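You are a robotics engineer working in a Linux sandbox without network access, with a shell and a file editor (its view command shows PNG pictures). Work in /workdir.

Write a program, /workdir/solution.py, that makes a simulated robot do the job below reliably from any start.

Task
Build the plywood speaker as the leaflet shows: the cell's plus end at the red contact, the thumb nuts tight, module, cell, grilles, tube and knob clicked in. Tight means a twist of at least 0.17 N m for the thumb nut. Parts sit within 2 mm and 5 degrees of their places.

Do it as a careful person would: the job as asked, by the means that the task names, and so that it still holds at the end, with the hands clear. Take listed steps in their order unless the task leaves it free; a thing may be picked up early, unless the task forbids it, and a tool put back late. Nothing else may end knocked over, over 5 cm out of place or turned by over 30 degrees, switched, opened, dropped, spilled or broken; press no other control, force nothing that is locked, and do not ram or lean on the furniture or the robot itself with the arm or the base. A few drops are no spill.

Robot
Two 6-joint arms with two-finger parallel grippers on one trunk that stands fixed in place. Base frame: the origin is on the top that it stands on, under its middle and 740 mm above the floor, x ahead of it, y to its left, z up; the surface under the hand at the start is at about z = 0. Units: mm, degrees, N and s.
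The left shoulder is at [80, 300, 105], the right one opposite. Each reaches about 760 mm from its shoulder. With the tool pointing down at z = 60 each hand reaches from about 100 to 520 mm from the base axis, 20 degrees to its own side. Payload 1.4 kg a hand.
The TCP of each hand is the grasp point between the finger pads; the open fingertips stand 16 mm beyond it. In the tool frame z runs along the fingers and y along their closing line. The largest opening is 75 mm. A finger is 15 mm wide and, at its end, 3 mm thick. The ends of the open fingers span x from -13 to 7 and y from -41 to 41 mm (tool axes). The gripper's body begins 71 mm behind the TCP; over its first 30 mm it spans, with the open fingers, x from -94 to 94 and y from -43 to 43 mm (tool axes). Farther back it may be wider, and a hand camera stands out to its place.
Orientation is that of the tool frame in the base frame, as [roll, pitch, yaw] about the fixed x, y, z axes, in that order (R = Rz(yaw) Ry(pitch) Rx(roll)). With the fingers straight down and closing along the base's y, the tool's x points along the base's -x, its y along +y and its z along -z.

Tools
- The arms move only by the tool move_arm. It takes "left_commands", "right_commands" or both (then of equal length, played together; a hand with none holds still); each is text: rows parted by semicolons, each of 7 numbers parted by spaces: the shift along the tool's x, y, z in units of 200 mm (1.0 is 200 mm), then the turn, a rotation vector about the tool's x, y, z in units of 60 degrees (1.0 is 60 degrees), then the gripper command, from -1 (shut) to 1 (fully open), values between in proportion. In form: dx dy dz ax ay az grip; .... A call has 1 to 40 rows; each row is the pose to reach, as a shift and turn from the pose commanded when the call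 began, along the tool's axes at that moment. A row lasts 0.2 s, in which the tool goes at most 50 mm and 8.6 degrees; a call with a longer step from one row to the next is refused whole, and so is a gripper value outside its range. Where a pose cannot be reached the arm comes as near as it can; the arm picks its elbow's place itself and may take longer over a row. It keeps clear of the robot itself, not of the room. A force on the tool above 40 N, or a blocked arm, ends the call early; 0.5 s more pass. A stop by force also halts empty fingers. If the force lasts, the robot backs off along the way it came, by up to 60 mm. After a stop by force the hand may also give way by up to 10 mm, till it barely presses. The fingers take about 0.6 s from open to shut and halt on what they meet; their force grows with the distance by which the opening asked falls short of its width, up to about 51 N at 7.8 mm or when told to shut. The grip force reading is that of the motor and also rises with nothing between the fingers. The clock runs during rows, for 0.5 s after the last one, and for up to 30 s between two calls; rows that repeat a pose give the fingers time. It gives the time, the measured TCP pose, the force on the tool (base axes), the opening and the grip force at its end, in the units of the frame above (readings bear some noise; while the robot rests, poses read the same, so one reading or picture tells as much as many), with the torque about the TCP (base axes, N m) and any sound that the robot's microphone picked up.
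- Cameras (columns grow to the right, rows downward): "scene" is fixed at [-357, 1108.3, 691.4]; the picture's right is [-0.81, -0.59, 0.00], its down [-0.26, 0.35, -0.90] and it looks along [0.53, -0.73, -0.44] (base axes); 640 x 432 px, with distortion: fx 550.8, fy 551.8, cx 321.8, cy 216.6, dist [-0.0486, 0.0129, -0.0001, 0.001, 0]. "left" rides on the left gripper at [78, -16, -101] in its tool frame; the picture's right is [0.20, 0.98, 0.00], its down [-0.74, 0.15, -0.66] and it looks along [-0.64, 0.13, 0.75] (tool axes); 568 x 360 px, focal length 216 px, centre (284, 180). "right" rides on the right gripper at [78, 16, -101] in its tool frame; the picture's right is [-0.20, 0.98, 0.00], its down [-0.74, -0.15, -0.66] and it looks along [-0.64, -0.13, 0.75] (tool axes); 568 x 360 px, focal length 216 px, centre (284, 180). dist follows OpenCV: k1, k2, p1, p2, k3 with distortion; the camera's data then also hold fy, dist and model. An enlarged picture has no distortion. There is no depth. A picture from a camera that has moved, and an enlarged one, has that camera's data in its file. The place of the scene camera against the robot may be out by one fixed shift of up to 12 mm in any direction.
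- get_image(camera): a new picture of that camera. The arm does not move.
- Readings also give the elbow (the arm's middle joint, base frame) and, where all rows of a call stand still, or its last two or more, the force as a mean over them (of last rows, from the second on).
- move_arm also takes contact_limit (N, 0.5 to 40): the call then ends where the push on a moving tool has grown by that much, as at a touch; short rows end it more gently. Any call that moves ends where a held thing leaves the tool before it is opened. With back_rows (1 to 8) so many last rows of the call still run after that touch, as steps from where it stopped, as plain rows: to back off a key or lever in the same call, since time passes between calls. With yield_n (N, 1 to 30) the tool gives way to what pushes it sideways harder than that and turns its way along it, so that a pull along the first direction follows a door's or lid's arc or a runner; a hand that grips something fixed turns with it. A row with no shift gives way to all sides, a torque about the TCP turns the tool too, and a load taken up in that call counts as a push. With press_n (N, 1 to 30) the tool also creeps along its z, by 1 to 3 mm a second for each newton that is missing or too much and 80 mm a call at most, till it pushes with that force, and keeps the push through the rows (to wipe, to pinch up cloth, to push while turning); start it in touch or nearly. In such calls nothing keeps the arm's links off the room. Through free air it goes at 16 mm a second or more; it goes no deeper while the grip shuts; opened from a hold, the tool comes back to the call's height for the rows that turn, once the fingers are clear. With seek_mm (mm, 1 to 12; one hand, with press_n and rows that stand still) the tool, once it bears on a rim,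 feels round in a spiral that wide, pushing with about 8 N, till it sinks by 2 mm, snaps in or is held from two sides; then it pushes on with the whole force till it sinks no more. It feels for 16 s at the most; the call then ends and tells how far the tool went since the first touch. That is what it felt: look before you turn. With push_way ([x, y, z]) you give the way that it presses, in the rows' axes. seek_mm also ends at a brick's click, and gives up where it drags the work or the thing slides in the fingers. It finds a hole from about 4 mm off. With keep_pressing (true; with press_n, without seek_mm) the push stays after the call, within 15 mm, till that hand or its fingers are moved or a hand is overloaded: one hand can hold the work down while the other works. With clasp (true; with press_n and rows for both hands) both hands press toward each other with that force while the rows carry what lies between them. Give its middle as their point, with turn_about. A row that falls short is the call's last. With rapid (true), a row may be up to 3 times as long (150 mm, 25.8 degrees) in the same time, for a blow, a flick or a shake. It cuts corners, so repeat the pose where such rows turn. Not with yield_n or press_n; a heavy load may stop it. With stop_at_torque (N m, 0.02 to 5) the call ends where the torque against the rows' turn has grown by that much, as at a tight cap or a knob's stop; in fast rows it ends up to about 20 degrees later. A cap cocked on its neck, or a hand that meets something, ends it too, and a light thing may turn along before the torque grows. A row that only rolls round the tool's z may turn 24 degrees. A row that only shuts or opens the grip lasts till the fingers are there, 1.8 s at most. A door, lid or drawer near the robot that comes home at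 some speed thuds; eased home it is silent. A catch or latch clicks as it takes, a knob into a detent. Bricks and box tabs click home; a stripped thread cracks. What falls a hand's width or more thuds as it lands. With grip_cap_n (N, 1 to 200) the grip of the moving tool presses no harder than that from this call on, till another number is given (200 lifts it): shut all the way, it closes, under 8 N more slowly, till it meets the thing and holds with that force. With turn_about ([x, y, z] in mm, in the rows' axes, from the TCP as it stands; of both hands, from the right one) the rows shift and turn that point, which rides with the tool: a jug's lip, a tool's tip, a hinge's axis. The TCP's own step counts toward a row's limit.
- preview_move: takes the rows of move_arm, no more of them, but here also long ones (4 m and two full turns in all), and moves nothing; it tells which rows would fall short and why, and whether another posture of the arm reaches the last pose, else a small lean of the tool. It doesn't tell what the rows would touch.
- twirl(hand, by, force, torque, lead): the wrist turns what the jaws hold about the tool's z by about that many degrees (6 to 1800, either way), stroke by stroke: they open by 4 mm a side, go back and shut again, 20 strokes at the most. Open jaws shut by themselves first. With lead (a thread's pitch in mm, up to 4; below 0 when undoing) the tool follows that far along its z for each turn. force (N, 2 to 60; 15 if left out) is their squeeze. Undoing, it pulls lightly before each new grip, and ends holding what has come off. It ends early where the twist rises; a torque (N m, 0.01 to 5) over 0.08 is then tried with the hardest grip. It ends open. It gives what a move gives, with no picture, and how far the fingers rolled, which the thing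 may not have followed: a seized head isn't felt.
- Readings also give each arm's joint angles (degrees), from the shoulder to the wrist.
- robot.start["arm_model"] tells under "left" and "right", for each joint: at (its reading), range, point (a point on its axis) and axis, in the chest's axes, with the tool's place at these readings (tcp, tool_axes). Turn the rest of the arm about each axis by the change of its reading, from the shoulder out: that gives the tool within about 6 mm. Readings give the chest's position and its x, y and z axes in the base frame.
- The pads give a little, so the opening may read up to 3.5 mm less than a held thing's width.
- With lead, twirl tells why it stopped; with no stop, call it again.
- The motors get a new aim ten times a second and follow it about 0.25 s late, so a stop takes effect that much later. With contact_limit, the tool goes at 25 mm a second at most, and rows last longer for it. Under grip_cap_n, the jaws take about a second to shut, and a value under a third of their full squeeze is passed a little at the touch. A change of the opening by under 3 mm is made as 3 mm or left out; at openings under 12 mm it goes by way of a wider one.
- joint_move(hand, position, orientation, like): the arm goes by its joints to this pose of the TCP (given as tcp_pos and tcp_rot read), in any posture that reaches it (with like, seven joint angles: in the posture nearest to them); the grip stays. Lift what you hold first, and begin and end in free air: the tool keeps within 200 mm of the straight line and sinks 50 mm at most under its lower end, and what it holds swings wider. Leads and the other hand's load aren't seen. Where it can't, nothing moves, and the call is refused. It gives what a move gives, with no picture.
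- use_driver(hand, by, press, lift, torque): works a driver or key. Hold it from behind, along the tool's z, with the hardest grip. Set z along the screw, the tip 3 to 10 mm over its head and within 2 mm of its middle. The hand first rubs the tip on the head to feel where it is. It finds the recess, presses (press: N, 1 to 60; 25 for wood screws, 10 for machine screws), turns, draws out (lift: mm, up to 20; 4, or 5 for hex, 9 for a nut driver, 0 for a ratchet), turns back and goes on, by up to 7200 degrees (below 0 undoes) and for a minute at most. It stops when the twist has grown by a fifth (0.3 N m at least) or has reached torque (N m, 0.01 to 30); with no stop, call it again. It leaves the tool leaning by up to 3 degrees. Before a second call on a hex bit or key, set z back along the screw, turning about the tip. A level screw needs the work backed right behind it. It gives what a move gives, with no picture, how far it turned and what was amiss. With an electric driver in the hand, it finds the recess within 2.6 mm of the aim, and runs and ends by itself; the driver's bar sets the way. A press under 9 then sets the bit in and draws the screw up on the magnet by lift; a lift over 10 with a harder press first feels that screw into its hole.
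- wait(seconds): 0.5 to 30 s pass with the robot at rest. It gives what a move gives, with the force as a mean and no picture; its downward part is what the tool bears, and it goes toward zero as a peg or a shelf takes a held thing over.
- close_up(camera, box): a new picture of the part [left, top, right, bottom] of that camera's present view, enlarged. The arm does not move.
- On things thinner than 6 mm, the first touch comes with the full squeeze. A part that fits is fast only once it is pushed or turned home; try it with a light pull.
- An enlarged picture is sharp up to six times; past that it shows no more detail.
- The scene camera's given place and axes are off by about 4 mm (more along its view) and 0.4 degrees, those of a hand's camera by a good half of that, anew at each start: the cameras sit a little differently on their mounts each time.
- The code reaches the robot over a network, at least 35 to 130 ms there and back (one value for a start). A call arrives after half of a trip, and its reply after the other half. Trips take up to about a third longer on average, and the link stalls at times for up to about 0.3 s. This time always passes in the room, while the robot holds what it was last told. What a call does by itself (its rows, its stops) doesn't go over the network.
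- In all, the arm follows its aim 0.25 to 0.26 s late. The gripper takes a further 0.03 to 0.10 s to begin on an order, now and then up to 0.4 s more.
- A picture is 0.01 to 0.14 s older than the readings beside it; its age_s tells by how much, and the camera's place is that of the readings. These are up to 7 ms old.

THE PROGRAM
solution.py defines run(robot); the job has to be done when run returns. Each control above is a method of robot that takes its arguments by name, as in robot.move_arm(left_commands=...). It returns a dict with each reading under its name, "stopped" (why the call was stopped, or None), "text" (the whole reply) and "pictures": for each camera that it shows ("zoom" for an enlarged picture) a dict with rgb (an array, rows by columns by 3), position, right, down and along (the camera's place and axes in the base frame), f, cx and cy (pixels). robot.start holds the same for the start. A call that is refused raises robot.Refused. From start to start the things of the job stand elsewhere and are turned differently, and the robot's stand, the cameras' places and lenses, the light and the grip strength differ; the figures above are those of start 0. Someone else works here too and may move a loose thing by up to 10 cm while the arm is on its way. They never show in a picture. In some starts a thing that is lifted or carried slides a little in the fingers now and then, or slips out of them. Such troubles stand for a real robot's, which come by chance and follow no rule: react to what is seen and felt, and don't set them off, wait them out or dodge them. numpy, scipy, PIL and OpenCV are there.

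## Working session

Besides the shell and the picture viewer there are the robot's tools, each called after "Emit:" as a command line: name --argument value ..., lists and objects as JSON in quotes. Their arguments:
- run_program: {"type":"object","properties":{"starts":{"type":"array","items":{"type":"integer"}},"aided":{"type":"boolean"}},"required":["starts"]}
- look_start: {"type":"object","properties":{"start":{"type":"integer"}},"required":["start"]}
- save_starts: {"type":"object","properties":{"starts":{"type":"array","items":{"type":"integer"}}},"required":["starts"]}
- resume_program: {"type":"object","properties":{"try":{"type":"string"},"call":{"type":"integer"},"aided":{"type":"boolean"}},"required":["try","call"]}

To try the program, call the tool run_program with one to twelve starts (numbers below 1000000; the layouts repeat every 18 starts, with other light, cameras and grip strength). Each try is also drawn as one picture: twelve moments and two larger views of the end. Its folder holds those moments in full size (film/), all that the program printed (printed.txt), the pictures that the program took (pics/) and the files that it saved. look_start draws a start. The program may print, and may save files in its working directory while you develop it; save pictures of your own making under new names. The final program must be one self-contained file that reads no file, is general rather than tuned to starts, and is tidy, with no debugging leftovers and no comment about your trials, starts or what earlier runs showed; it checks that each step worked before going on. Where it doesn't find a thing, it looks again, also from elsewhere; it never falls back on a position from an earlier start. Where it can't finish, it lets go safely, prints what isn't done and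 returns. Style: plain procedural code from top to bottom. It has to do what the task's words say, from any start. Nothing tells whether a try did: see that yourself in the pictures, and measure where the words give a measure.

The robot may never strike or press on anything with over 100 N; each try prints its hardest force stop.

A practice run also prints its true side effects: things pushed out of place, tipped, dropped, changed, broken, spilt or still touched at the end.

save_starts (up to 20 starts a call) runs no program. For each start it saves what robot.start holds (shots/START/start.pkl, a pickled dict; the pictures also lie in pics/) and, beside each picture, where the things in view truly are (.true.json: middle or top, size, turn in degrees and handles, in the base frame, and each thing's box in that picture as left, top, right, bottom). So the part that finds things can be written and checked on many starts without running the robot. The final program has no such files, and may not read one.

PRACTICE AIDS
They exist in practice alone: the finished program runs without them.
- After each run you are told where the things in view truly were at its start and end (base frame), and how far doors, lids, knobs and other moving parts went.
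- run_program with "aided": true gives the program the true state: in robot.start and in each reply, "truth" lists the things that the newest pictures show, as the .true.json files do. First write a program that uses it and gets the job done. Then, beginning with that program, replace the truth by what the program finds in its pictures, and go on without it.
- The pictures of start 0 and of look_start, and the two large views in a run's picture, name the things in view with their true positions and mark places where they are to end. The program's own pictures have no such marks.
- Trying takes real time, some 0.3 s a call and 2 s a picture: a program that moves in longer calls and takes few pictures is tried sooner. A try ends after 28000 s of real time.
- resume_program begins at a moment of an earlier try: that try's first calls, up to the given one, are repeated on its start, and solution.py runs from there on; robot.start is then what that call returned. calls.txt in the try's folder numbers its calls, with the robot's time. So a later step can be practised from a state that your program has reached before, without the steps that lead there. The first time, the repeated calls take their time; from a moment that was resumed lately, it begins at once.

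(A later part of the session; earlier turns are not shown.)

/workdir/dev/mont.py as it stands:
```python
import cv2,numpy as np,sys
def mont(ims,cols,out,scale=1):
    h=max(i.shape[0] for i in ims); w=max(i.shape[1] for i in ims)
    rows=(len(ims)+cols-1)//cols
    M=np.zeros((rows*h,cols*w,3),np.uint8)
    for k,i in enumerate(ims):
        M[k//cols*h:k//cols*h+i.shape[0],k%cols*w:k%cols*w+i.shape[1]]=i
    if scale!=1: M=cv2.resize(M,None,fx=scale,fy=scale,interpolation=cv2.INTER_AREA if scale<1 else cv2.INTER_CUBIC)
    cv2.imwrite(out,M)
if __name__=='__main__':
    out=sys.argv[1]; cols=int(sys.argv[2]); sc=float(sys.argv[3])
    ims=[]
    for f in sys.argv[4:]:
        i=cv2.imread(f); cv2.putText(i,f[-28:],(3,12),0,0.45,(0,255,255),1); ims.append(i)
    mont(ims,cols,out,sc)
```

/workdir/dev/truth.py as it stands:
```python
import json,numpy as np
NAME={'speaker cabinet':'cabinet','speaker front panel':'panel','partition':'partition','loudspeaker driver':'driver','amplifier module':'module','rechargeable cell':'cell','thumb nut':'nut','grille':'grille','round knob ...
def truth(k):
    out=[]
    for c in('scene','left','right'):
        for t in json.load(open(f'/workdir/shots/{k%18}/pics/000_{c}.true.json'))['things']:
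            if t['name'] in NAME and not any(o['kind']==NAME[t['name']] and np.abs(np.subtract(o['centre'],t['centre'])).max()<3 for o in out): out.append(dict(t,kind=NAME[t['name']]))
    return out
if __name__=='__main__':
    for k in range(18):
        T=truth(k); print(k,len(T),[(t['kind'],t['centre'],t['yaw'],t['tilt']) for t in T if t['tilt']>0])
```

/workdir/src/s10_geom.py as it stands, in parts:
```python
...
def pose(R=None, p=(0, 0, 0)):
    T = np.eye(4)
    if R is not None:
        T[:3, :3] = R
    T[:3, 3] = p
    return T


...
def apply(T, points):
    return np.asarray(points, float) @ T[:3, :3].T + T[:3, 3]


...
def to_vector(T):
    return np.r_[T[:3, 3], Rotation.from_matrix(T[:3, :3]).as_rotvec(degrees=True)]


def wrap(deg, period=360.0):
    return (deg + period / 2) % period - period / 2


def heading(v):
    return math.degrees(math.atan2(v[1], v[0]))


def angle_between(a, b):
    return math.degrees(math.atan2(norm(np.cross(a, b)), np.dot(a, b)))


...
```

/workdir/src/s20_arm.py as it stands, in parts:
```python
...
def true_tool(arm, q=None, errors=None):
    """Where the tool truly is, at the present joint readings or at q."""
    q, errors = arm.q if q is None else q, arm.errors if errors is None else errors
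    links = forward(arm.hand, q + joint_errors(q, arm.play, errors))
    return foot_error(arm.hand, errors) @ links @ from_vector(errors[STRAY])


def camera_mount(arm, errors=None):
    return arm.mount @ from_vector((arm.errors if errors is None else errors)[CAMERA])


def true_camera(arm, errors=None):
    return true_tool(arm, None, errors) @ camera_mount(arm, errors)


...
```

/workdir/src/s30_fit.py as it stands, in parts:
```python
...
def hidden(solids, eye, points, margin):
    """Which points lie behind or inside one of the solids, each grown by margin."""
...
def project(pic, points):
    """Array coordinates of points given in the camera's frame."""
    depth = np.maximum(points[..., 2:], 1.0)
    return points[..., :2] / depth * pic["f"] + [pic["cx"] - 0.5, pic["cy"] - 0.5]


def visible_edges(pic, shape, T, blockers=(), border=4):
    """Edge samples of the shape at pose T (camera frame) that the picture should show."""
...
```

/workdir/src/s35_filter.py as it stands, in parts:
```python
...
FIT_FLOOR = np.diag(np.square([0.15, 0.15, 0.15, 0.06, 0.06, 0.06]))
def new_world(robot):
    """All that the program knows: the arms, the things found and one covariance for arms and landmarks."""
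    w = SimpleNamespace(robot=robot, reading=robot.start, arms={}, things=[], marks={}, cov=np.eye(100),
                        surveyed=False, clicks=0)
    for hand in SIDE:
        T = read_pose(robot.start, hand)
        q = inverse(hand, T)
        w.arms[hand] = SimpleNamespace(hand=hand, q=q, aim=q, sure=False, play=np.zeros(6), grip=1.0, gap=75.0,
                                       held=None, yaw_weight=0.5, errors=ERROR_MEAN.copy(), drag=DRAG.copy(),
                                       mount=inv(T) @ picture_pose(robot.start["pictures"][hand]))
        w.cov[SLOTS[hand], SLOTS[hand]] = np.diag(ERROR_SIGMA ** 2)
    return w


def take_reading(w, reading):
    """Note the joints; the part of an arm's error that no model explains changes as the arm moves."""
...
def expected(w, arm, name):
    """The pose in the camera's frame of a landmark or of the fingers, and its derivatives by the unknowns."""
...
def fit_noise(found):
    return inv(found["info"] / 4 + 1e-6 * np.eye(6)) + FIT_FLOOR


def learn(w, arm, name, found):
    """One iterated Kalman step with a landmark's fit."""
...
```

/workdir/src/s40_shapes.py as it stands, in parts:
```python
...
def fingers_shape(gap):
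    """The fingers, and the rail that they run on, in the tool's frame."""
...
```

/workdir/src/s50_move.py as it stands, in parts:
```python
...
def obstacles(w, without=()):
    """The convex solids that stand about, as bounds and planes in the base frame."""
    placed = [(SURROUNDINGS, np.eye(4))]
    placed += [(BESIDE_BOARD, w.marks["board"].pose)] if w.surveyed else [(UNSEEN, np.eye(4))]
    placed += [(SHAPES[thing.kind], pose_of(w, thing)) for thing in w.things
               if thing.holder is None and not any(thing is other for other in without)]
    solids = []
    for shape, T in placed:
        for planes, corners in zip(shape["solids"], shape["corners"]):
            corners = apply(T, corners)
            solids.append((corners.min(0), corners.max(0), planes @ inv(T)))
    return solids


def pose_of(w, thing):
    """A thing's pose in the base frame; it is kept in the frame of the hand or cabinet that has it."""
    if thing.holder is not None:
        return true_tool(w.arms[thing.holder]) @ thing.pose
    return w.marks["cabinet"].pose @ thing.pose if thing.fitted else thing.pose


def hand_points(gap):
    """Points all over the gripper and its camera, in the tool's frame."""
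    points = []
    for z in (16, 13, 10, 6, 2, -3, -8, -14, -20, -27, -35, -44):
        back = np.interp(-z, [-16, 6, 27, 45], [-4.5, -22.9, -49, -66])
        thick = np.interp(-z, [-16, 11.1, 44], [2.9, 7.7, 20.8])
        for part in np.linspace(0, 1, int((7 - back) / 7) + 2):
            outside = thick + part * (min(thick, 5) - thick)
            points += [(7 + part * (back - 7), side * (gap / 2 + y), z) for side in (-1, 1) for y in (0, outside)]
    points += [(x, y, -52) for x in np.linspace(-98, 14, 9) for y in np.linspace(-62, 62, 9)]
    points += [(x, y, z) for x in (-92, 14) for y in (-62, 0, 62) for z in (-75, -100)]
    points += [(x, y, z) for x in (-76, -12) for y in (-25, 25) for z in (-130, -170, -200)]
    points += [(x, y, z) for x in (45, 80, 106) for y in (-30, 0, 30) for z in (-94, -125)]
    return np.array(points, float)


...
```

View /workdir/v/a.png

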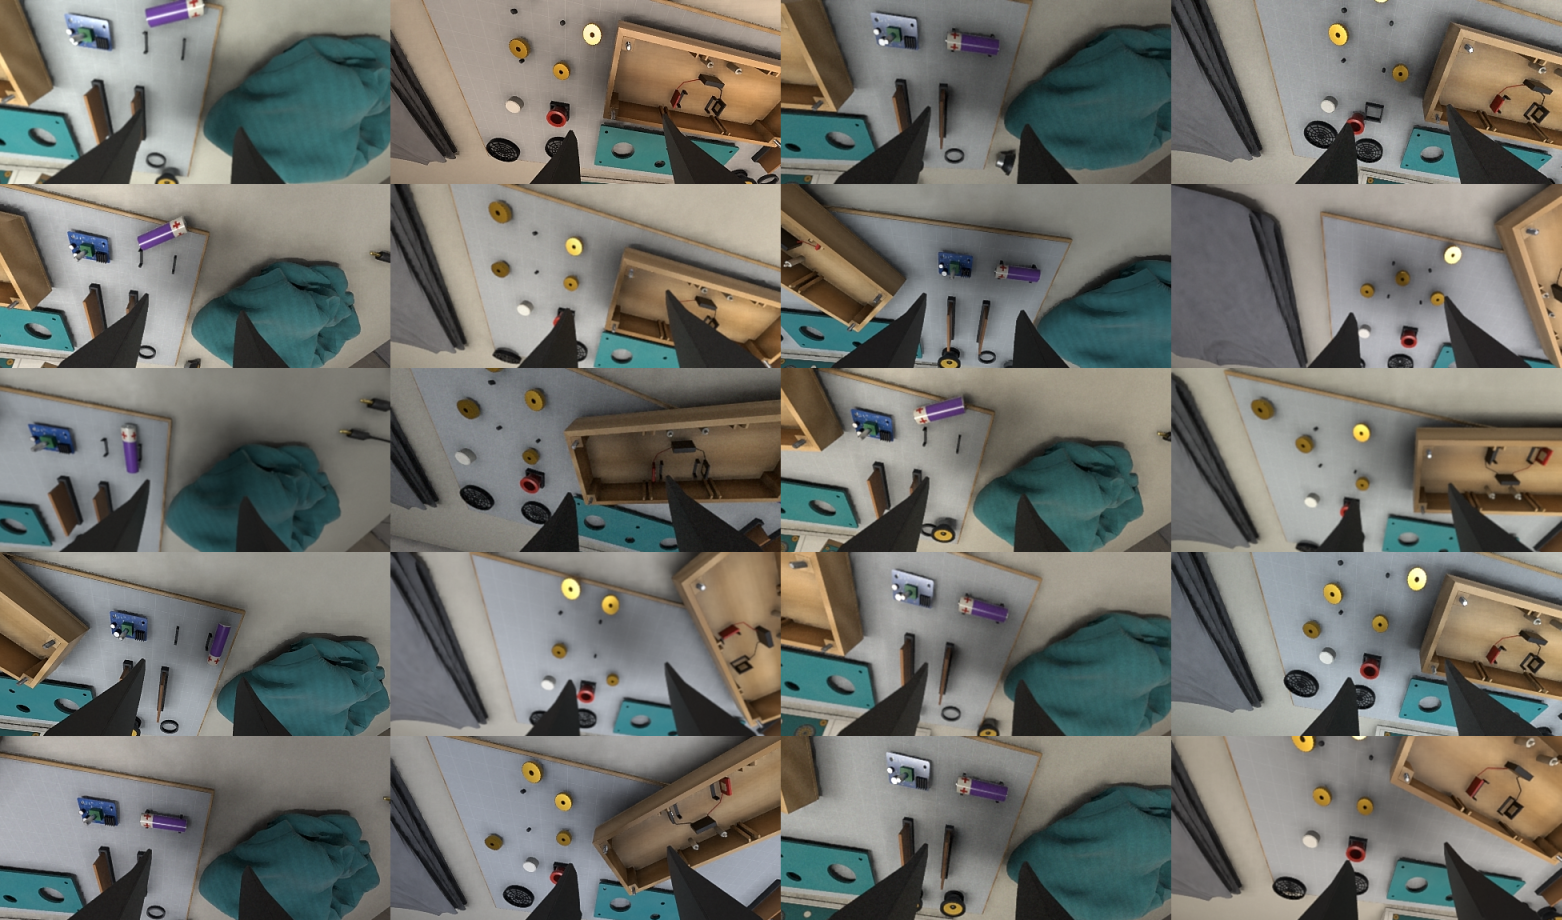

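```bash
cd /workdir && cat > src/s45_colours.py <<'E'
# ---------------------------------------------------------------- the parts' colours and ways of lying

def paint(kind, colour, points, normals=(0, 0, 1)):
    points = np.array(points, float)
    SHAPES[kind]["patches"].append((colour, points, np.broadcast_to(normals, points.shape)))


def paint_ring(kind, colour, z, radius, count, slope=90):
    """A ring of colour whose faces look up by slope."""
    ways = np.array([rz(a)[:, 0] for a in np.arange(count) * 360 / count])
    normals = ways * math.cos(math.radians(slope)) + [0, 0, math.sin(math.radians(slope))]
    paint(kind, colour, ways * radius + [0, 0, z], normals)


def frame_points(half_x, half_y, z, step):
    along_x = [(x, side * half_y, z) for x in np.linspace(-half_x, half_x, int(2 * half_x / step) + 1) for side in (-1, 1)]
    return along_x + [(side * half_x, y, z) for y in np.linspace(-half_y, half_y, int(2 * half_y / step) + 1) for side in (-1, 1)]


def paint_parts():
    paint("board", "mat", frame_points(146, 346, 0, 30))
    paint("board", "not mat", frame_points(174, 374, -11, 30))
    paint("cabinet", "wood", frame_points(131, 48, 0, 16) + [(x, y, -20) for x in (-100, -70, 70, 100) for y in (-20, 20)])
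    paint("cabinet", "not wood", frame_points(146, 63, 0, 24))
    paint("speaker", "teal", frame_points(112, 46, 5, 16))
    paint("panel", "teal", frame_points(130, 47, 0, 18) + [(x, y, 0) for x in (-50, -25, 25, 50) for y in (-25, 0, 25)])
    paint("panel", "not teal", frame_points(145, 62, 0, 28) + [(x, y, 0) for x in (-90, -78, 78, 90) for y in (-6, 6)])
    for side in (-1, 1):
        paint("partition", "wood", [(2 * side, y, z) for y in (-41, -20, 0, 20, 41) for z in (-5, -19, -33)], (side, 0, 0))
    paint("partition", "wood", [(0, y, 0) for y in (-42, -20, 0, 20, 42)])
    paint("module", "blue", [(-21, -4, 0), (-13, -13, 0), (-12, -2, 0), (0, -13, 0), (12, -13, 0), (12, -6, 0),
                             (22, -14, 0), (-22, -14, 0), (22, 13, 0), (0, 14, 0), (-6, 13, 0), (6, 13, 0)])
    paint("module", "green", [(4.6 * a, 4.6 * b, 12) for a, b in CORNERS] * 2)
    paint("module", "dark", [(-16.2 + 3 * a, 9.3 + 3 * b, 8) for a, b in CORNERS])
    for z in (-29, -18, -7, 4, 13):
        paint_ring("cell", "purple", z, 8, 8, 0)
    for z in (21, 25, 29):
        paint_ring("cell", "not purple", z, 8, 8, 0)
    paint_ring("nut", "gold", 0, 7.5, 10)
    paint_ring("nut", "gold", -5, 10, 10, 0)
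    paint_ring("nut", "gold", -10, 8.5, 10, -90)
    paint_ring("driver", "gold", -2, 12.5, 12)
    paint_ring("driver", "dark", 0, 23.5, 12)
    paint_ring("driver", "dark", -3, 25.5, 12, 0)
    paint_ring("driver", "dark", -12, 19, 12, -20)
    paint_ring("driver", "dark", -6, 23.5, 12, -90)
    paint_ring("grille", "dark", 0, 27.5, 16)
    paint_ring("grille", "dark", 0, 2, 3)
    paint_ring("grille", "dark", -5, 29, 16, 0)
    paint_ring("grille", "dark", -10, 28, 16, -90)
    paint_ring("tube", "red", 0, 12.5, 12)
    paint_ring("tube", "red", -3.5, 14.5, 10, 0)
    paint_ring("tube", "red", -16, 11, 10, 0)
    paint_ring("knob", "white", 0, 6.5, 8)
    paint_ring("knob", "white", 0, 2, 3)


paint_parts()

# For each kind: how many there are, its main colour, the turn after which it looks the same (0: any),
# and the ways in which it rests, as a tilt about its y axis and the height of its origin over the ground.
KINDS = {
    "board": (1, "mat", None, [(0, 11)]),
    "panel": (1, "teal", 360, [(0, 13)]),
    "cabinet": (1, "wood", 360, [(0, 61)]),
    "partition": (2, "wood", 180, [(0, 46)]),
    "driver": (2, "dark", 0, [(0, 34), (69, 26.5)]),
    "module": (1, "blue", 360, [(0, 10)]),
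    "cell": (1, "purple", 0, [(90, 10)]),
    "grille": (2, "dark", 0, [(0, 10), (19, 8)]),
    "tube": (1, "red", 0, [(0, 30)]),
    "nut": (4, "gold", 0, [(0, 15)]),
    "knob": (1, "white", 0, [(0, 16.5)]),
}


def white_balance(pic):
    """Channel gains that put neutral half way between the bluish mat and the beige table."""
    logs = np.log(cv2.GaussianBlur(pic["rgb"].astype(np.float32), (0, 0), 2)[:200].reshape(-1, 3) + 4)
    tints = logs - logs.mean(1, keepdims=True)
    plain = (np.abs(tints).max(1) < 0.2) & (logs.mean(1) > np.percentile(logs.mean(1), 45))
    tints = tints[plain][np.argsort(tints[plain, 2] - tints[plain, 0])]
    share = len(tints) // 5
    return np.exp(-(np.median(tints[:share], axis=0) + np.median(tints[-share:], axis=0)) / 2)


def colour_map(pic, colour):
    """How well each pixel matches the colour, from 0 to 1."""
    if colour.startswith("not "):
        return 1 - colour_map(pic, colour[4:])
    if "colours" not in pic:
        raw = cv2.GaussianBlur(pic["rgb"].astype(np.float32), (0, 0), 1.2)
        rgb = raw * pic["balance"].astype(np.float32) + 3
        hue, strength, value = cv2.split(cv2.cvtColor(rgb, cv2.COLOR_RGB2HSV))
        light = rgb.mean(2)
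        around = cv2.resize(cv2.medianBlur(cv2.resize(light.clip(0, 255).astype(np.uint8), None, fx=0.125, fy=0.125),
                                           2 * int(pic["f"] / 60) + 3), light.shape[::-1])

        def ramp(x, start, end):
            return np.clip((x - start) / (end - start), 0, 1)

        def hues(low, high, least):
            return ramp(np.abs(wrap(hue - (low + high) / 2)), (high - low) / 2 + 8, (high - low) / 2) * ramp(strength, least - 0.1, least)

        glare = 0.7 * ramp(raw.max(2), 235, 250)
        pic["colours"] = {
            "teal": hues(162, 195, 0.35), "wood": hues(20, 42, 0.33), "red": hues(-12, 10, 0.5),
            "purple": hues(255, 295, 0.3), "green": hues(100, 165, 0.25),
            "gold": np.maximum(hues(35, 62, 0.58), glare),
            "blue": np.maximum(hues(205, 245, 0.35), glare),
            "dark": ramp(value / np.percentile(light, 80), 0.6, 0.45) * ramp(strength, 0.5, 0.4),
            "white": ramp(light / (around + 1.0), 1.06, 1.2) * ramp(strength, 0.3, 0.2),
            "mat": ramp(np.log(rgb[..., 2] / rgb[..., 0]), -0.03, 0.03) * ramp(strength, 0.35, 0.25),
        }
    return pic["colours"][colour]
E
cat > src/s60_see.py <<'E'
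# ---------------------------------------------------------------- seeing

def new_thing(kind):
    return SimpleNamespace(kind=kind, frame="base", pose=np.eye(4), merit=0.0, done=False)


def frame_pose(w, frame):
    if frame in SIDE:
        return true_tool(w.arms[frame])
    return np.eye(4) if frame == "base" else w.marks[frame].pose


def pose_of(w, thing):
    """A thing's pose in the base frame; it is kept in the frame of the board, cabinet or hand that has it."""
    return frame_pose(w, thing.frame) @ thing.pose


def set_pose(w, thing, T, frame):
    thing.frame, thing.pose = frame, inv(frame_pose(w, frame)) @ T


def take_picture(w, hand, box=None):
    if box is None:
        pic = dict(w.robot.get_image(camera=hand)["pictures"][hand], hand=hand)
    else:
        pic = dict(w.robot.close_up(camera=hand, box=[float(v) for v in box])["pictures"]["zoom"], hand=hand)
    if hand not in w.balance:
        w.balance[hand] = white_balance(pic)
    return dict(pic, balance=w.balance[hand])


def zoom_on(w, hand, points, margin=8.0, most=4.5):
    """A close-up of these points of the base frame, or None if they are not in view."""
    seen = apply(inv(true_camera(w.arms[hand])), points)
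    uv = seen[:, :2] / np.maximum(seen[:, 2:], 1) * 216 + [284, 180]
    pad = margin * 216 / max(np.median(seen[:, 2]), 40)
    low, high = np.clip(uv.min(0) - pad, 0, [568, 360]), np.clip(uv.max(0) + pad, 0, [568, 360])
    if (high - low).min() < 2 * pad:
        return None
    size = np.array([568, 360]) * max(((high - low) / [568, 360]).max(), 1 / most)
    corner = np.clip((low + high - size) / 2, 0, [568, 360] - size)
    return take_picture(w, hand, np.r_[corner, corner + size])


def bounds(shape):
    corners = np.vstack(shape["corners"])
    middle = (corners.min(0) + corners.max(0)) / 2
    return middle, norm(corners - middle, axis=1).max()


def blockers(w, pic, shape, T, thing=None):
    """The fingers and the other things that may hide a shape at pose T in the camera's frame."""
    arm = w.arms[pic["hand"]]
    to_camera = inv(true_camera(arm))
    found = [(fingers_shape(arm.gap), inv(camera_mount(arm)), 0.8)]
    middle, radius = bounds(shape)
    target = apply(T, middle)
    for other in w.things:
        U = to_camera @ pose_of(w, other)
        centre, size = bounds(SHAPES[other.kind])
        centre = apply(U, centre)
        cone = sum(math.degrees(math.asin(min(1, r / norm(c)))) for r, c in ((radius, target), (size, centre)))
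        if other is not thing and angle_between(centre, target) < cone:
            found.append((SHAPES[other.kind], U, -0.6 if other.kind in ("board", "speaker") else 0.3))
    return found


def colour_share(pic, shape, T, hiders):
    """How well the picture has the shape's colours where they should show."""
    eye, matches = inv(T)[:3, 3], []
    for colour, points, normals in shape["patches"]:
        uv = np.round(project(pic, apply(T, points))).astype(int)
        keep = (uv >= 0).all(1) & (uv < pic["rgb"].shape[1::-1]).all(1)
        keep &= ((eye - points) * normals).sum(1) > 0.25 * norm(eye - points, axis=1)
        keep &= ~hidden(shape["solids"], eye, points + 2.5 * normals, -0.5)
        for other, U, margin in hiders:
            keep &= ~hidden(other["solids"], inv(U)[:3, 3], apply(inv(U) @ T, points), margin)
        matches += list(colour_map(pic, colour)[uv[keep, 1], uv[keep, 0]])
    return float(np.mean(matches)) if matches else 0.5


def fit_thing(w, pic, thing, T, spread):
    """Fit a thing near pose T of the base frame; the result also holds the pose found there."""
    camera, shape = true_camera(w.arms[pic["hand"]]), SHAPES[thing.kind]
    guess = inv(camera) @ T
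    hiders = blockers(w, pic, shape, guess, thing)
    found = fit(pic, shape, guess, spread, hiders)
    found["pose"] = camera @ found["T"]
    found["colour"] = colour_share(pic, shape, found["T"], hiders)
    return found


def spread_for(T, sigmas):
    """A covariance in the frame of pose T from sigmas along and about the base axes."""
    R = np.kron(np.eye(2), T[:3, :3])
    return R.T @ np.diag(np.square(sigmas)) @ R


def calibrate_fingers(w, hand):
    """See where the open fingers stand in the hand's camera."""
    arm = w.arms[hand]
    pic = take_picture(w, hand, (160, 90, 408, 247))
    guess, H = expected(w, arm, "fingers")
    found = fit(pic, fingers_shape(arm.gap), guess, H @ w.cov @ H.T + 4 * FIT_FLOOR)
    if found["share"] > 0.35:
        learn(w, arm, "fingers", found)


def track(w, pic, name):
    """Fit a landmark where it is expected and learn from that. None: too little of it is in view."""
    arm, thing = w.arms[pic["hand"]], w.marks[name]
    guess, H = expected(w, arm, name)
    shape = SHAPES[thing.kind]
    if len(visible_edges(pic, shape, guess, blockers(w, pic, shape, guess, thing))[0]) < 40:
        return None
    doubt = H @ w.cov @ H.T
    found = fit_thing(w, pic, thing, thing.pose, 2 * doubt + np.diag(np.square([0.7, 0.7, 0.7, 0.3, 0.3, 0.3])))
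    off = to_vector(inv(guess) @ found["T"])
    surprise = off @ inv(doubt + fit_noise(found)) @ off
    good = found["share"] > (0.3 if name == "board" else 0.42) and found["count"] > 25 and surprise < 60
    if good:
        learn(w, arm, name, found)
    return good


def ground_height(w, xy):
    """The height of the mat or the table at these places."""
    if "board" not in w.marks:
        return np.zeros(len(xy))
    board = w.marks["board"].pose
    on_board = np.abs((xy - board[:2, 3]) @ board[:2, :2]) < [160, 360]
    return np.where(on_board.all(1), board[2, 3], 0.0)


def covered(w, pic, kinds):
    """A mask of what the gripper and the known things of these kinds cover in the picture."""
    arm, mask = w.arms[pic["hand"]], np.zeros(pic["rgb"].shape[:2], np.uint8)
    to_camera = inv(true_camera(arm))
    placed = [(fingers_shape(arm.gap), inv(camera_mount(arm)))]
    placed += [(SHAPES[t.kind], to_camera @ pose_of(w, t)) for t in w.things if t.kind in kinds]
    for shape, T in placed:
        for corners in shape["corners"]:
            seen = apply(T, corners)
            if seen[:, 2].max() > 20:
                outline = np.clip(project(pic, seen), -20000, 20000).astype(np.int32)
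                cv2.fillConvexPoly(mask, cv2.convexHull(outline), 1)
    return cv2.dilate(mask, np.ones((5, 5), np.uint8))


def look_up(pic, image, seen):
    """The image's values at points of the camera's frame; -1 outside the picture."""
    uv = project(pic, seen).astype(np.float32)
    flat = np.round(uv).astype(np.int32)
    inside = (flat >= 0).all(-1) & (flat < image.shape[::-1]).all(-1)
    return np.where(inside, image[flat[..., 1] * inside, flat[..., 0] * inside], -1)


def scan(w, pic, kind):
    """Poses on the mat or table at which the picture has this kind's colours, the best first."""
    _, main, period, rests = KINDS[kind]
    shape, camera = SHAPES[kind], true_camera(w.arms[pic["hand"]])
    middle, radius = bounds(shape)
    large, step = radius > 100, 10 if radius > 100 else 3 if radius < 25 else 4
    area = (200, 420, -200, 240) if kind == "board" else (100, 520, -260, 300) if large else (60, 620, -560, 600)
    places = np.mgrid[area[0]:area[1]:step, area[2]:area[3]:step].reshape(2, -1).T
    places = np.c_[places, ground_height(w, places) * (kind != "board")]
    unseen = covered(w, pic, [] if large else [k for k in SHAPES if k != "board"])
    maps = {colour: np.where(unseen, -1, colour_map(pic, colour)) for colour in [main] + [p[0] for p in shape["patches"]]}
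    near_main = cv2.blur(maps[main].clip(0, 1), (int(pic["f"] / 20) | 1,) * 2)
    ways = np.array([rz(a)[:2, 0] for a in range(0, 360, 30)])
    results = []
    for tilt, height in rests:
        origins = apply(inv(camera), places + [0, 0, height]).astype(np.float32)
        if not large:
            chosen = look_up(pic, near_main, origins + camera[2, :3] * (ry(tilt) @ middle)[2]) > 0.15
        else:
            chosen = np.ones(len(origins), bool)
        origins, at = origins[chosen], places[chosen]
        turn = 360 if tilt else period
        for yaw in [0] if not turn else np.arange(0, turn, 8 if large else 15):
            R = (camera[:3, :3].T @ rz(yaw) @ ry(tilt)).astype(np.float32)
            total, count, full = np.zeros(len(at)), np.zeros(len(at)), np.zeros(len(at))
            for colour, points, normals in shape["patches"]:
                values = look_up(pic, maps[colour], origins[:, None] + points.astype(np.float32) @ R.T)
                facing = origins @ (normals @ R.T).T < -0.25 * norm(origins, axis=1, keepdims=True)
                total += (facing * values.clip(0, 1)).sum(1)
                count += (facing & (values >= 0)).sum(1)
                full += facing.sum(1)
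            score = total / np.maximum(count, np.maximum(full, 1) * (0.3 if kind == "board" else 0.45 if large else 0.8))
            top = np.argsort(-score)[:12 if large else 400]
            top = top[score[top] > 0.55]
            if not large and len(top):
                outline = origins[top, None] + np.vstack(shape["corners"]) @ R.T
                outmost = np.argmax((outline[..., :2] / outline[..., 2:]) @ ways.T, axis=1)
                halo = np.take_along_axis(outline, outmost[..., None], axis=1) + np.c_[ways, np.zeros(12)] * 4
                score[top] -= 0.6 * look_up(pic, maps[main], halo).clip(0, 1).mean(1)
            results += [(score[k], at[k] + [0, 0, height], yaw, tilt) for k in top]
    best = []
    for score, place, yaw, tilt in sorted(results, key=lambda result: -result[0]):
        T = pose(rz(yaw) @ ry(tilt), place)
        rivals = [U for _, U in best if norm(U[:2, 3] - place[:2]) < 0.7 * radius]
        differs = all(norm(to_vector(inv(U) @ T)[3:]) > 40 for U in rivals)
        if score > 0.5 and len(best) < 10 and len(rivals) < 2 and differs:
            best.append((score, T))
    return best
E
python3 - <<'E'
p='/workdir/src/s50_move.py'; s=open(p).read()
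a=s.index("def pose_of(w, thing):"); b=s.index("def hand_points")
s=s[:a]+s[b:]
s=s.replace("if thing.holder is None and","if thing.frame not in SIDE and")
open(p,'w').write(s)
p='/workdir/src/s35_filter.py'; s=open(p).read()
s=s.replace("surveyed=False, clicks=0)","balance={}, surveyed=False, clicks=0)")
open(p,'w').write(s)
E
cat > dev/t_scan.py <<'E'
from lib import *
from truth import truth
import sys
def load(k): return pickle.load(open(glob.glob(f'/workdir/runs/01[01]_start{k}/survey.pkl')[0],'rb'))
if __name__=='__main__':
  ims=[]
  for k in map(int,sys.argv[1:]):
    st,log=load(k); w=new_world(SimpleNamespace(start=st)); T={t['kind']:t for t in truth(k)}
    for e in log:
        if e['k'] not in(1,2): continue
        h=e['hand']; take_reading(w,e['reading']); pic=e['pics'][0]
        if h not in w.balance: w.balance[h]=white_balance(pic)
        pic['balance']=w.balance[h]; s=f"{k} {h} {e['k']} "
        for kind in('board','panel','cabinet'):
            t=time.time(); B=scan(w,pic,kind); s+=f'| {kind} {time.time()-t:.1f}s '+' '.join('%.2f(%d,%d,%d)'%(sc,*(U[:2,3]-T[kind]['centre'][:2]),wrap(heading(U[:3,0])-T[kind]['yaw']-90*(kind=='board'))) for sc,U in B[:2])
        print(s)
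        if e['k']==2 or h=='left':
            C=pic['colours']; im=np.zeros((360,568,3))
            for c,v in dict(teal=(200,200,0),wood=(40,90,140),red=(0,0,255),purple=(255,0,200),green=(0,255,0),gold=(0,230,255),blue=(255,60,0),dark=(70,70,70),white=(255,255,255),mat=(130,110,110)).items():
                m=C[c][...,None]*(1 if c!='mat' else 1-np.max([C[x] for x in C if x!='mat'],0)[...,None]); im=im*(1-m)+m*v
            ims.append(im[:230].astype(np.uint8))
  mont(ims,3,'../v/a.png',0.8)
E
cd dev && python3 t_scan.py 0 1 5 6 17
```

```text
0 left 1 | board 0.1s 0.94(10,-23,0)| panel 0.8s 0.96(20,-33,2) 0.92(20,-33,-174)| cabinet 0.9s 0.87(10,-13,2) 0.86(0,-3,-174)
0 left 2 | board 0.1s 0.86(-10,-13,0)| panel 0.9s 1.00(-10,-3,2) 0.89(-10,7,-174)| cabinet 0.9s 0.91(-10,-3,2) 0.90(-10,-3,-174)
0 right 1 | board 0.0s 0.79(-20,-193,0)| panel 0.9s 0.74(100,-113,170) 0.74(30,-33,-94)| cabinet 0.8s 0.59(-140,-283,90) 0.58(40,-113,114)
0 right 2 | board 0.1s 0.90(0,-23,0)| panel 0.9s 0.67(-50,-123,90) 0.66(-50,-123,-94)| cabinet 0.9s 0.84(-20,-43,2) 0.83(-20,-33,178)Traceback (most recent call last):
  File "/workdir/dev/t_scan.py", line 15, in <module>
    t=time.time(); B=scan(w,pic,kind); s+=f'| {kind} {time.time()-t:.1f}s '+' '.join('%.2f(%d,%d,%d)'%(sc,*(U[:2,3]-T[kind]['centre'][:2]),wrap(heading(U[:3,0])-T[kind]['yaw']-90*(kind=='board'))) for sc,U in B[:2])
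                                                                            ~~~~~~~~^^^^^^^^^^^^^^^^^^^^^^^^^^^^^^^^^^^^^^^^^^^^^^^^^^^^^^^^^^^^^^^^^^^^^^^^^^^^^^^^^^^^^^^^^^^^^^^^^^^^^^^^^^^^^^^^^^^^^^^^^^^^^^^^^^^
  File "/workdir/dev/t_scan.py", line 15, in <genexpr>
    t=time.time(); B=scan(w,pic,kind); s+=f'| {kind} {time.time()-t:.1f}s '+' '.join('%.2f(%d,%d,%d)'%(sc,*(U[:2,3]-T[kind]['centre'][:2]),wrap(heading(U[:3,0])-T[kind]['yaw']-90*(kind=='board'))) for sc,U in B[:2])
                                                                                                                    ~^^^^^^
KeyError: 'board'
```

View /workdir/v/a.png

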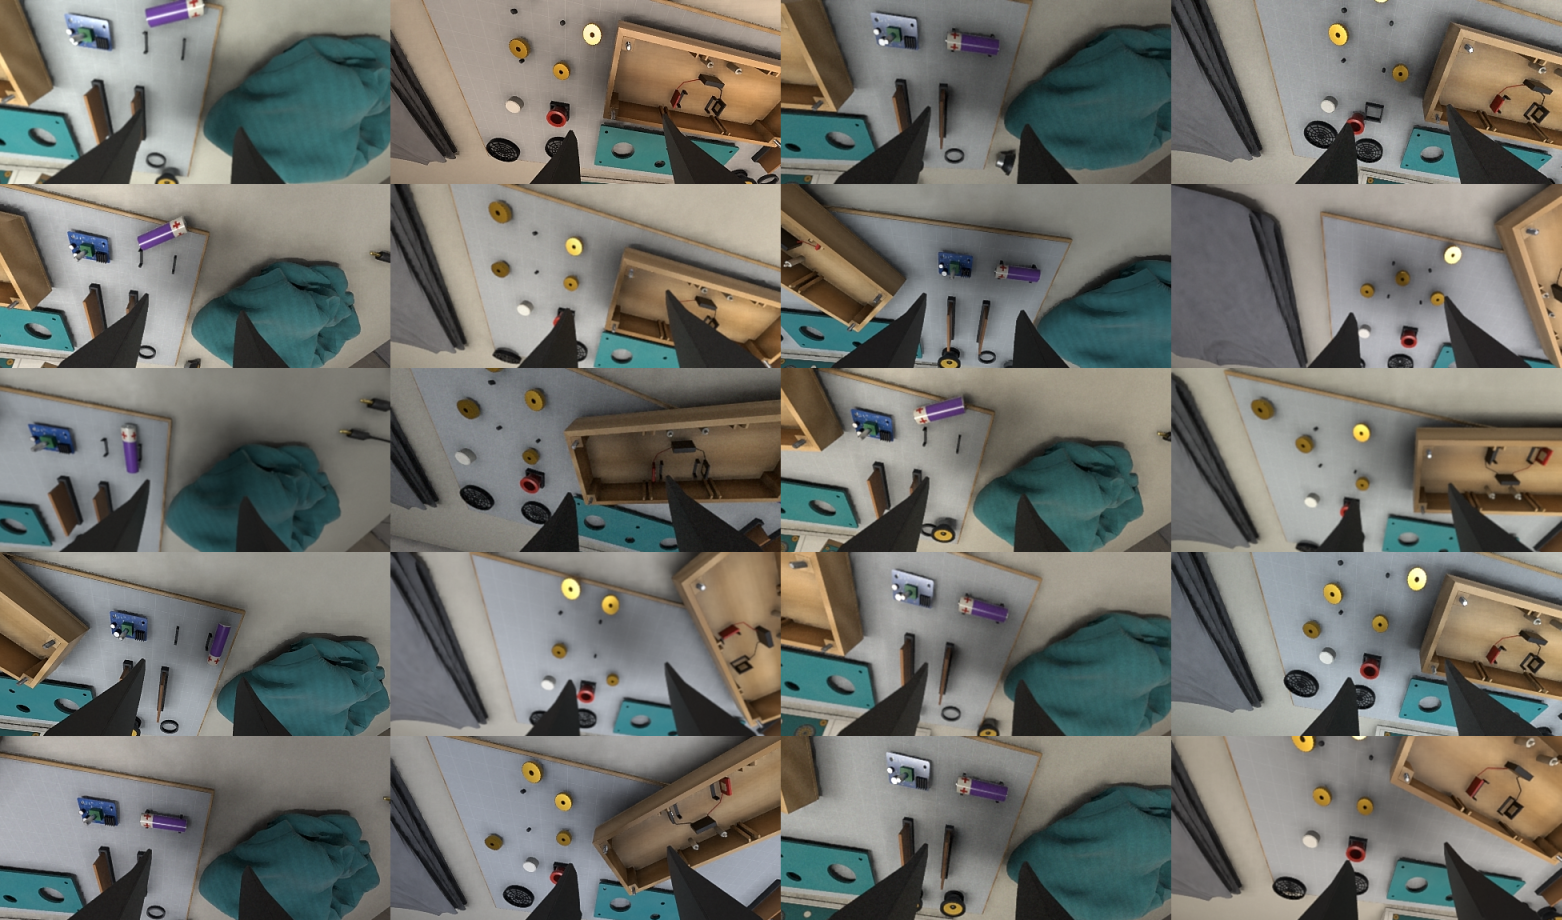

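```bash
cd /workdir/dev && python3 - <<'E'
s=open('truth.py').read()
s=s.replace("    return out\n","    if not any(o['kind']=='board' for o in out):\n        p=[o for o in out if o['kind']=='panel'][0]; out.append(dict(p,kind='board',centre=[p['centre'][0]-70,p['centre'][1],12]))\n    return out\n")
open('truth.py','w').write(s)
E
sed -i "s/-90\*(kind=='board')/-90*(kind=='board')/" t_scan.py && python3 t_scan.py 1 5 6 17 | cut -c1-170
```

```text
1 left 1 | board 0.1s 0.90(20,-13,0)| panel 0.8s 0.98(30,-3,-174) 0.95(20,-13,2)| cabinet 0.8s 0.70(10,27,178) 0.66(10,27,2)
1 left 2 | board 0.0s 0.88(0,-3,0)| panel 0.8s 0.83(10,-3,2) 0.80(10,-3,178)| cabinet 0.8s 0.94(10,-3,-174) 0.92(10,-3,2)
1 right 1 | board 0.0s 0.84(-10,7,0)| panel 0.8s 1.00(0,7,178) 1.00(0,7,2)| cabinet 0.9s 0.83(0,-13,2) 0.80(0,-13,-174)
1 right 2 | board 0.0s 0.87(0,7,0)| panel 0.8s 1.00(0,7,2) 0.96(10,7,178)| cabinet 0.8s 0.89(0,7,2) 0.87(0,7,178)
5 left 1 | board 0.0s 0.93(0,-3,0)| panel 0.8s 0.94(10,27,2) 0.84(0,27,-174)| cabinet 0.8s 0.89(-6,10,-174) 0.85(4,0,1)
5 left 2 | board 0.0s 0.71(-10,27,0)| panel 0.8s 0.75(-30,37,154) 0.72(-30,37,-30)| cabinet 0.8s 0.96(4,10,1) 0.91(4,10,-174)
5 right 1 | board 0.0s 0.83(10,17,0)| panel 0.9s 0.90(30,47,-174) 0.87(40,47,2)| cabinet 0.8s 0.59(174,-240,-15) 0.57(164,-230,161)
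5 right 2 | board 0.0s 0.79(10,47,0) 0.71(20,-273,0)| panel 0.8s 0.60(30,-293,-118) 0.60(30,-293,58)| cabinet 0.9s 0.90(-16,20,-174) 0.88(24,70,9)
6 left 1 | board 0.0s 0.87(10,-23,0)| panel 0.9s 0.91(60,-33,9) 0.89(60,-33,-166)| cabinet 0.8s 0.60(207,171,67) 0.59(207,161,-117)
6 left 2 | board 0.0s 0.78(-10,-23,0)| panel 0.8s 0.61(30,297,-62) 0.59(-60,47,-166)| cabinet 0.9s 0.92(17,-59,3) 0.88(17,-69,179)
6 right 1 | board 0.0s 0.78(10,17,0)| panel 0.8s 0.85(60,57,-6) 0.83(100,67,-166)| cabinet 0.9s 0.85(47,31,-5) 0.85(7,11,179)
6 right 2 | board 0.0s 0.75(-140,37,0)| panel 0.9s 0.92(-10,7,-6) 0.87(-10,-3,170)| cabinet 0.8s 0.88(-13,21,-5) 0.86(-113,111,83)
17 left 1 | board 0.0s 0.92(10,-13,0)| panel 0.9s 0.93(20,-33,-174) 0.92(10,-13,2)| cabinet 0.8s 0.61(203,241,101) 0.59(93,31,-115)
17 left 2 | board 0.0s 0.73(110,-173,0)| panel 0.8s 0.98(0,-13,2) 0.92(0,-13,178)| cabinet 0.9s 0.99(-7,-9,-179) 0.91(-7,-9,5)
17 right 1 | board 0.0s 0.96(-40,-3,0)| panel 0.9s 0.98(-20,-3,2) 0.88(-20,-3,-174)| cabinet 0.8s 
17 right 2 | board 0.0s 0.74(-20,-13,0)| panel 0.8s 0.93(-10,-13,2) 0.88(-10,-23,178)| cabinet 0.8s 0.91(-7,-29,-3) 0.84(-7,-39,-179)
```

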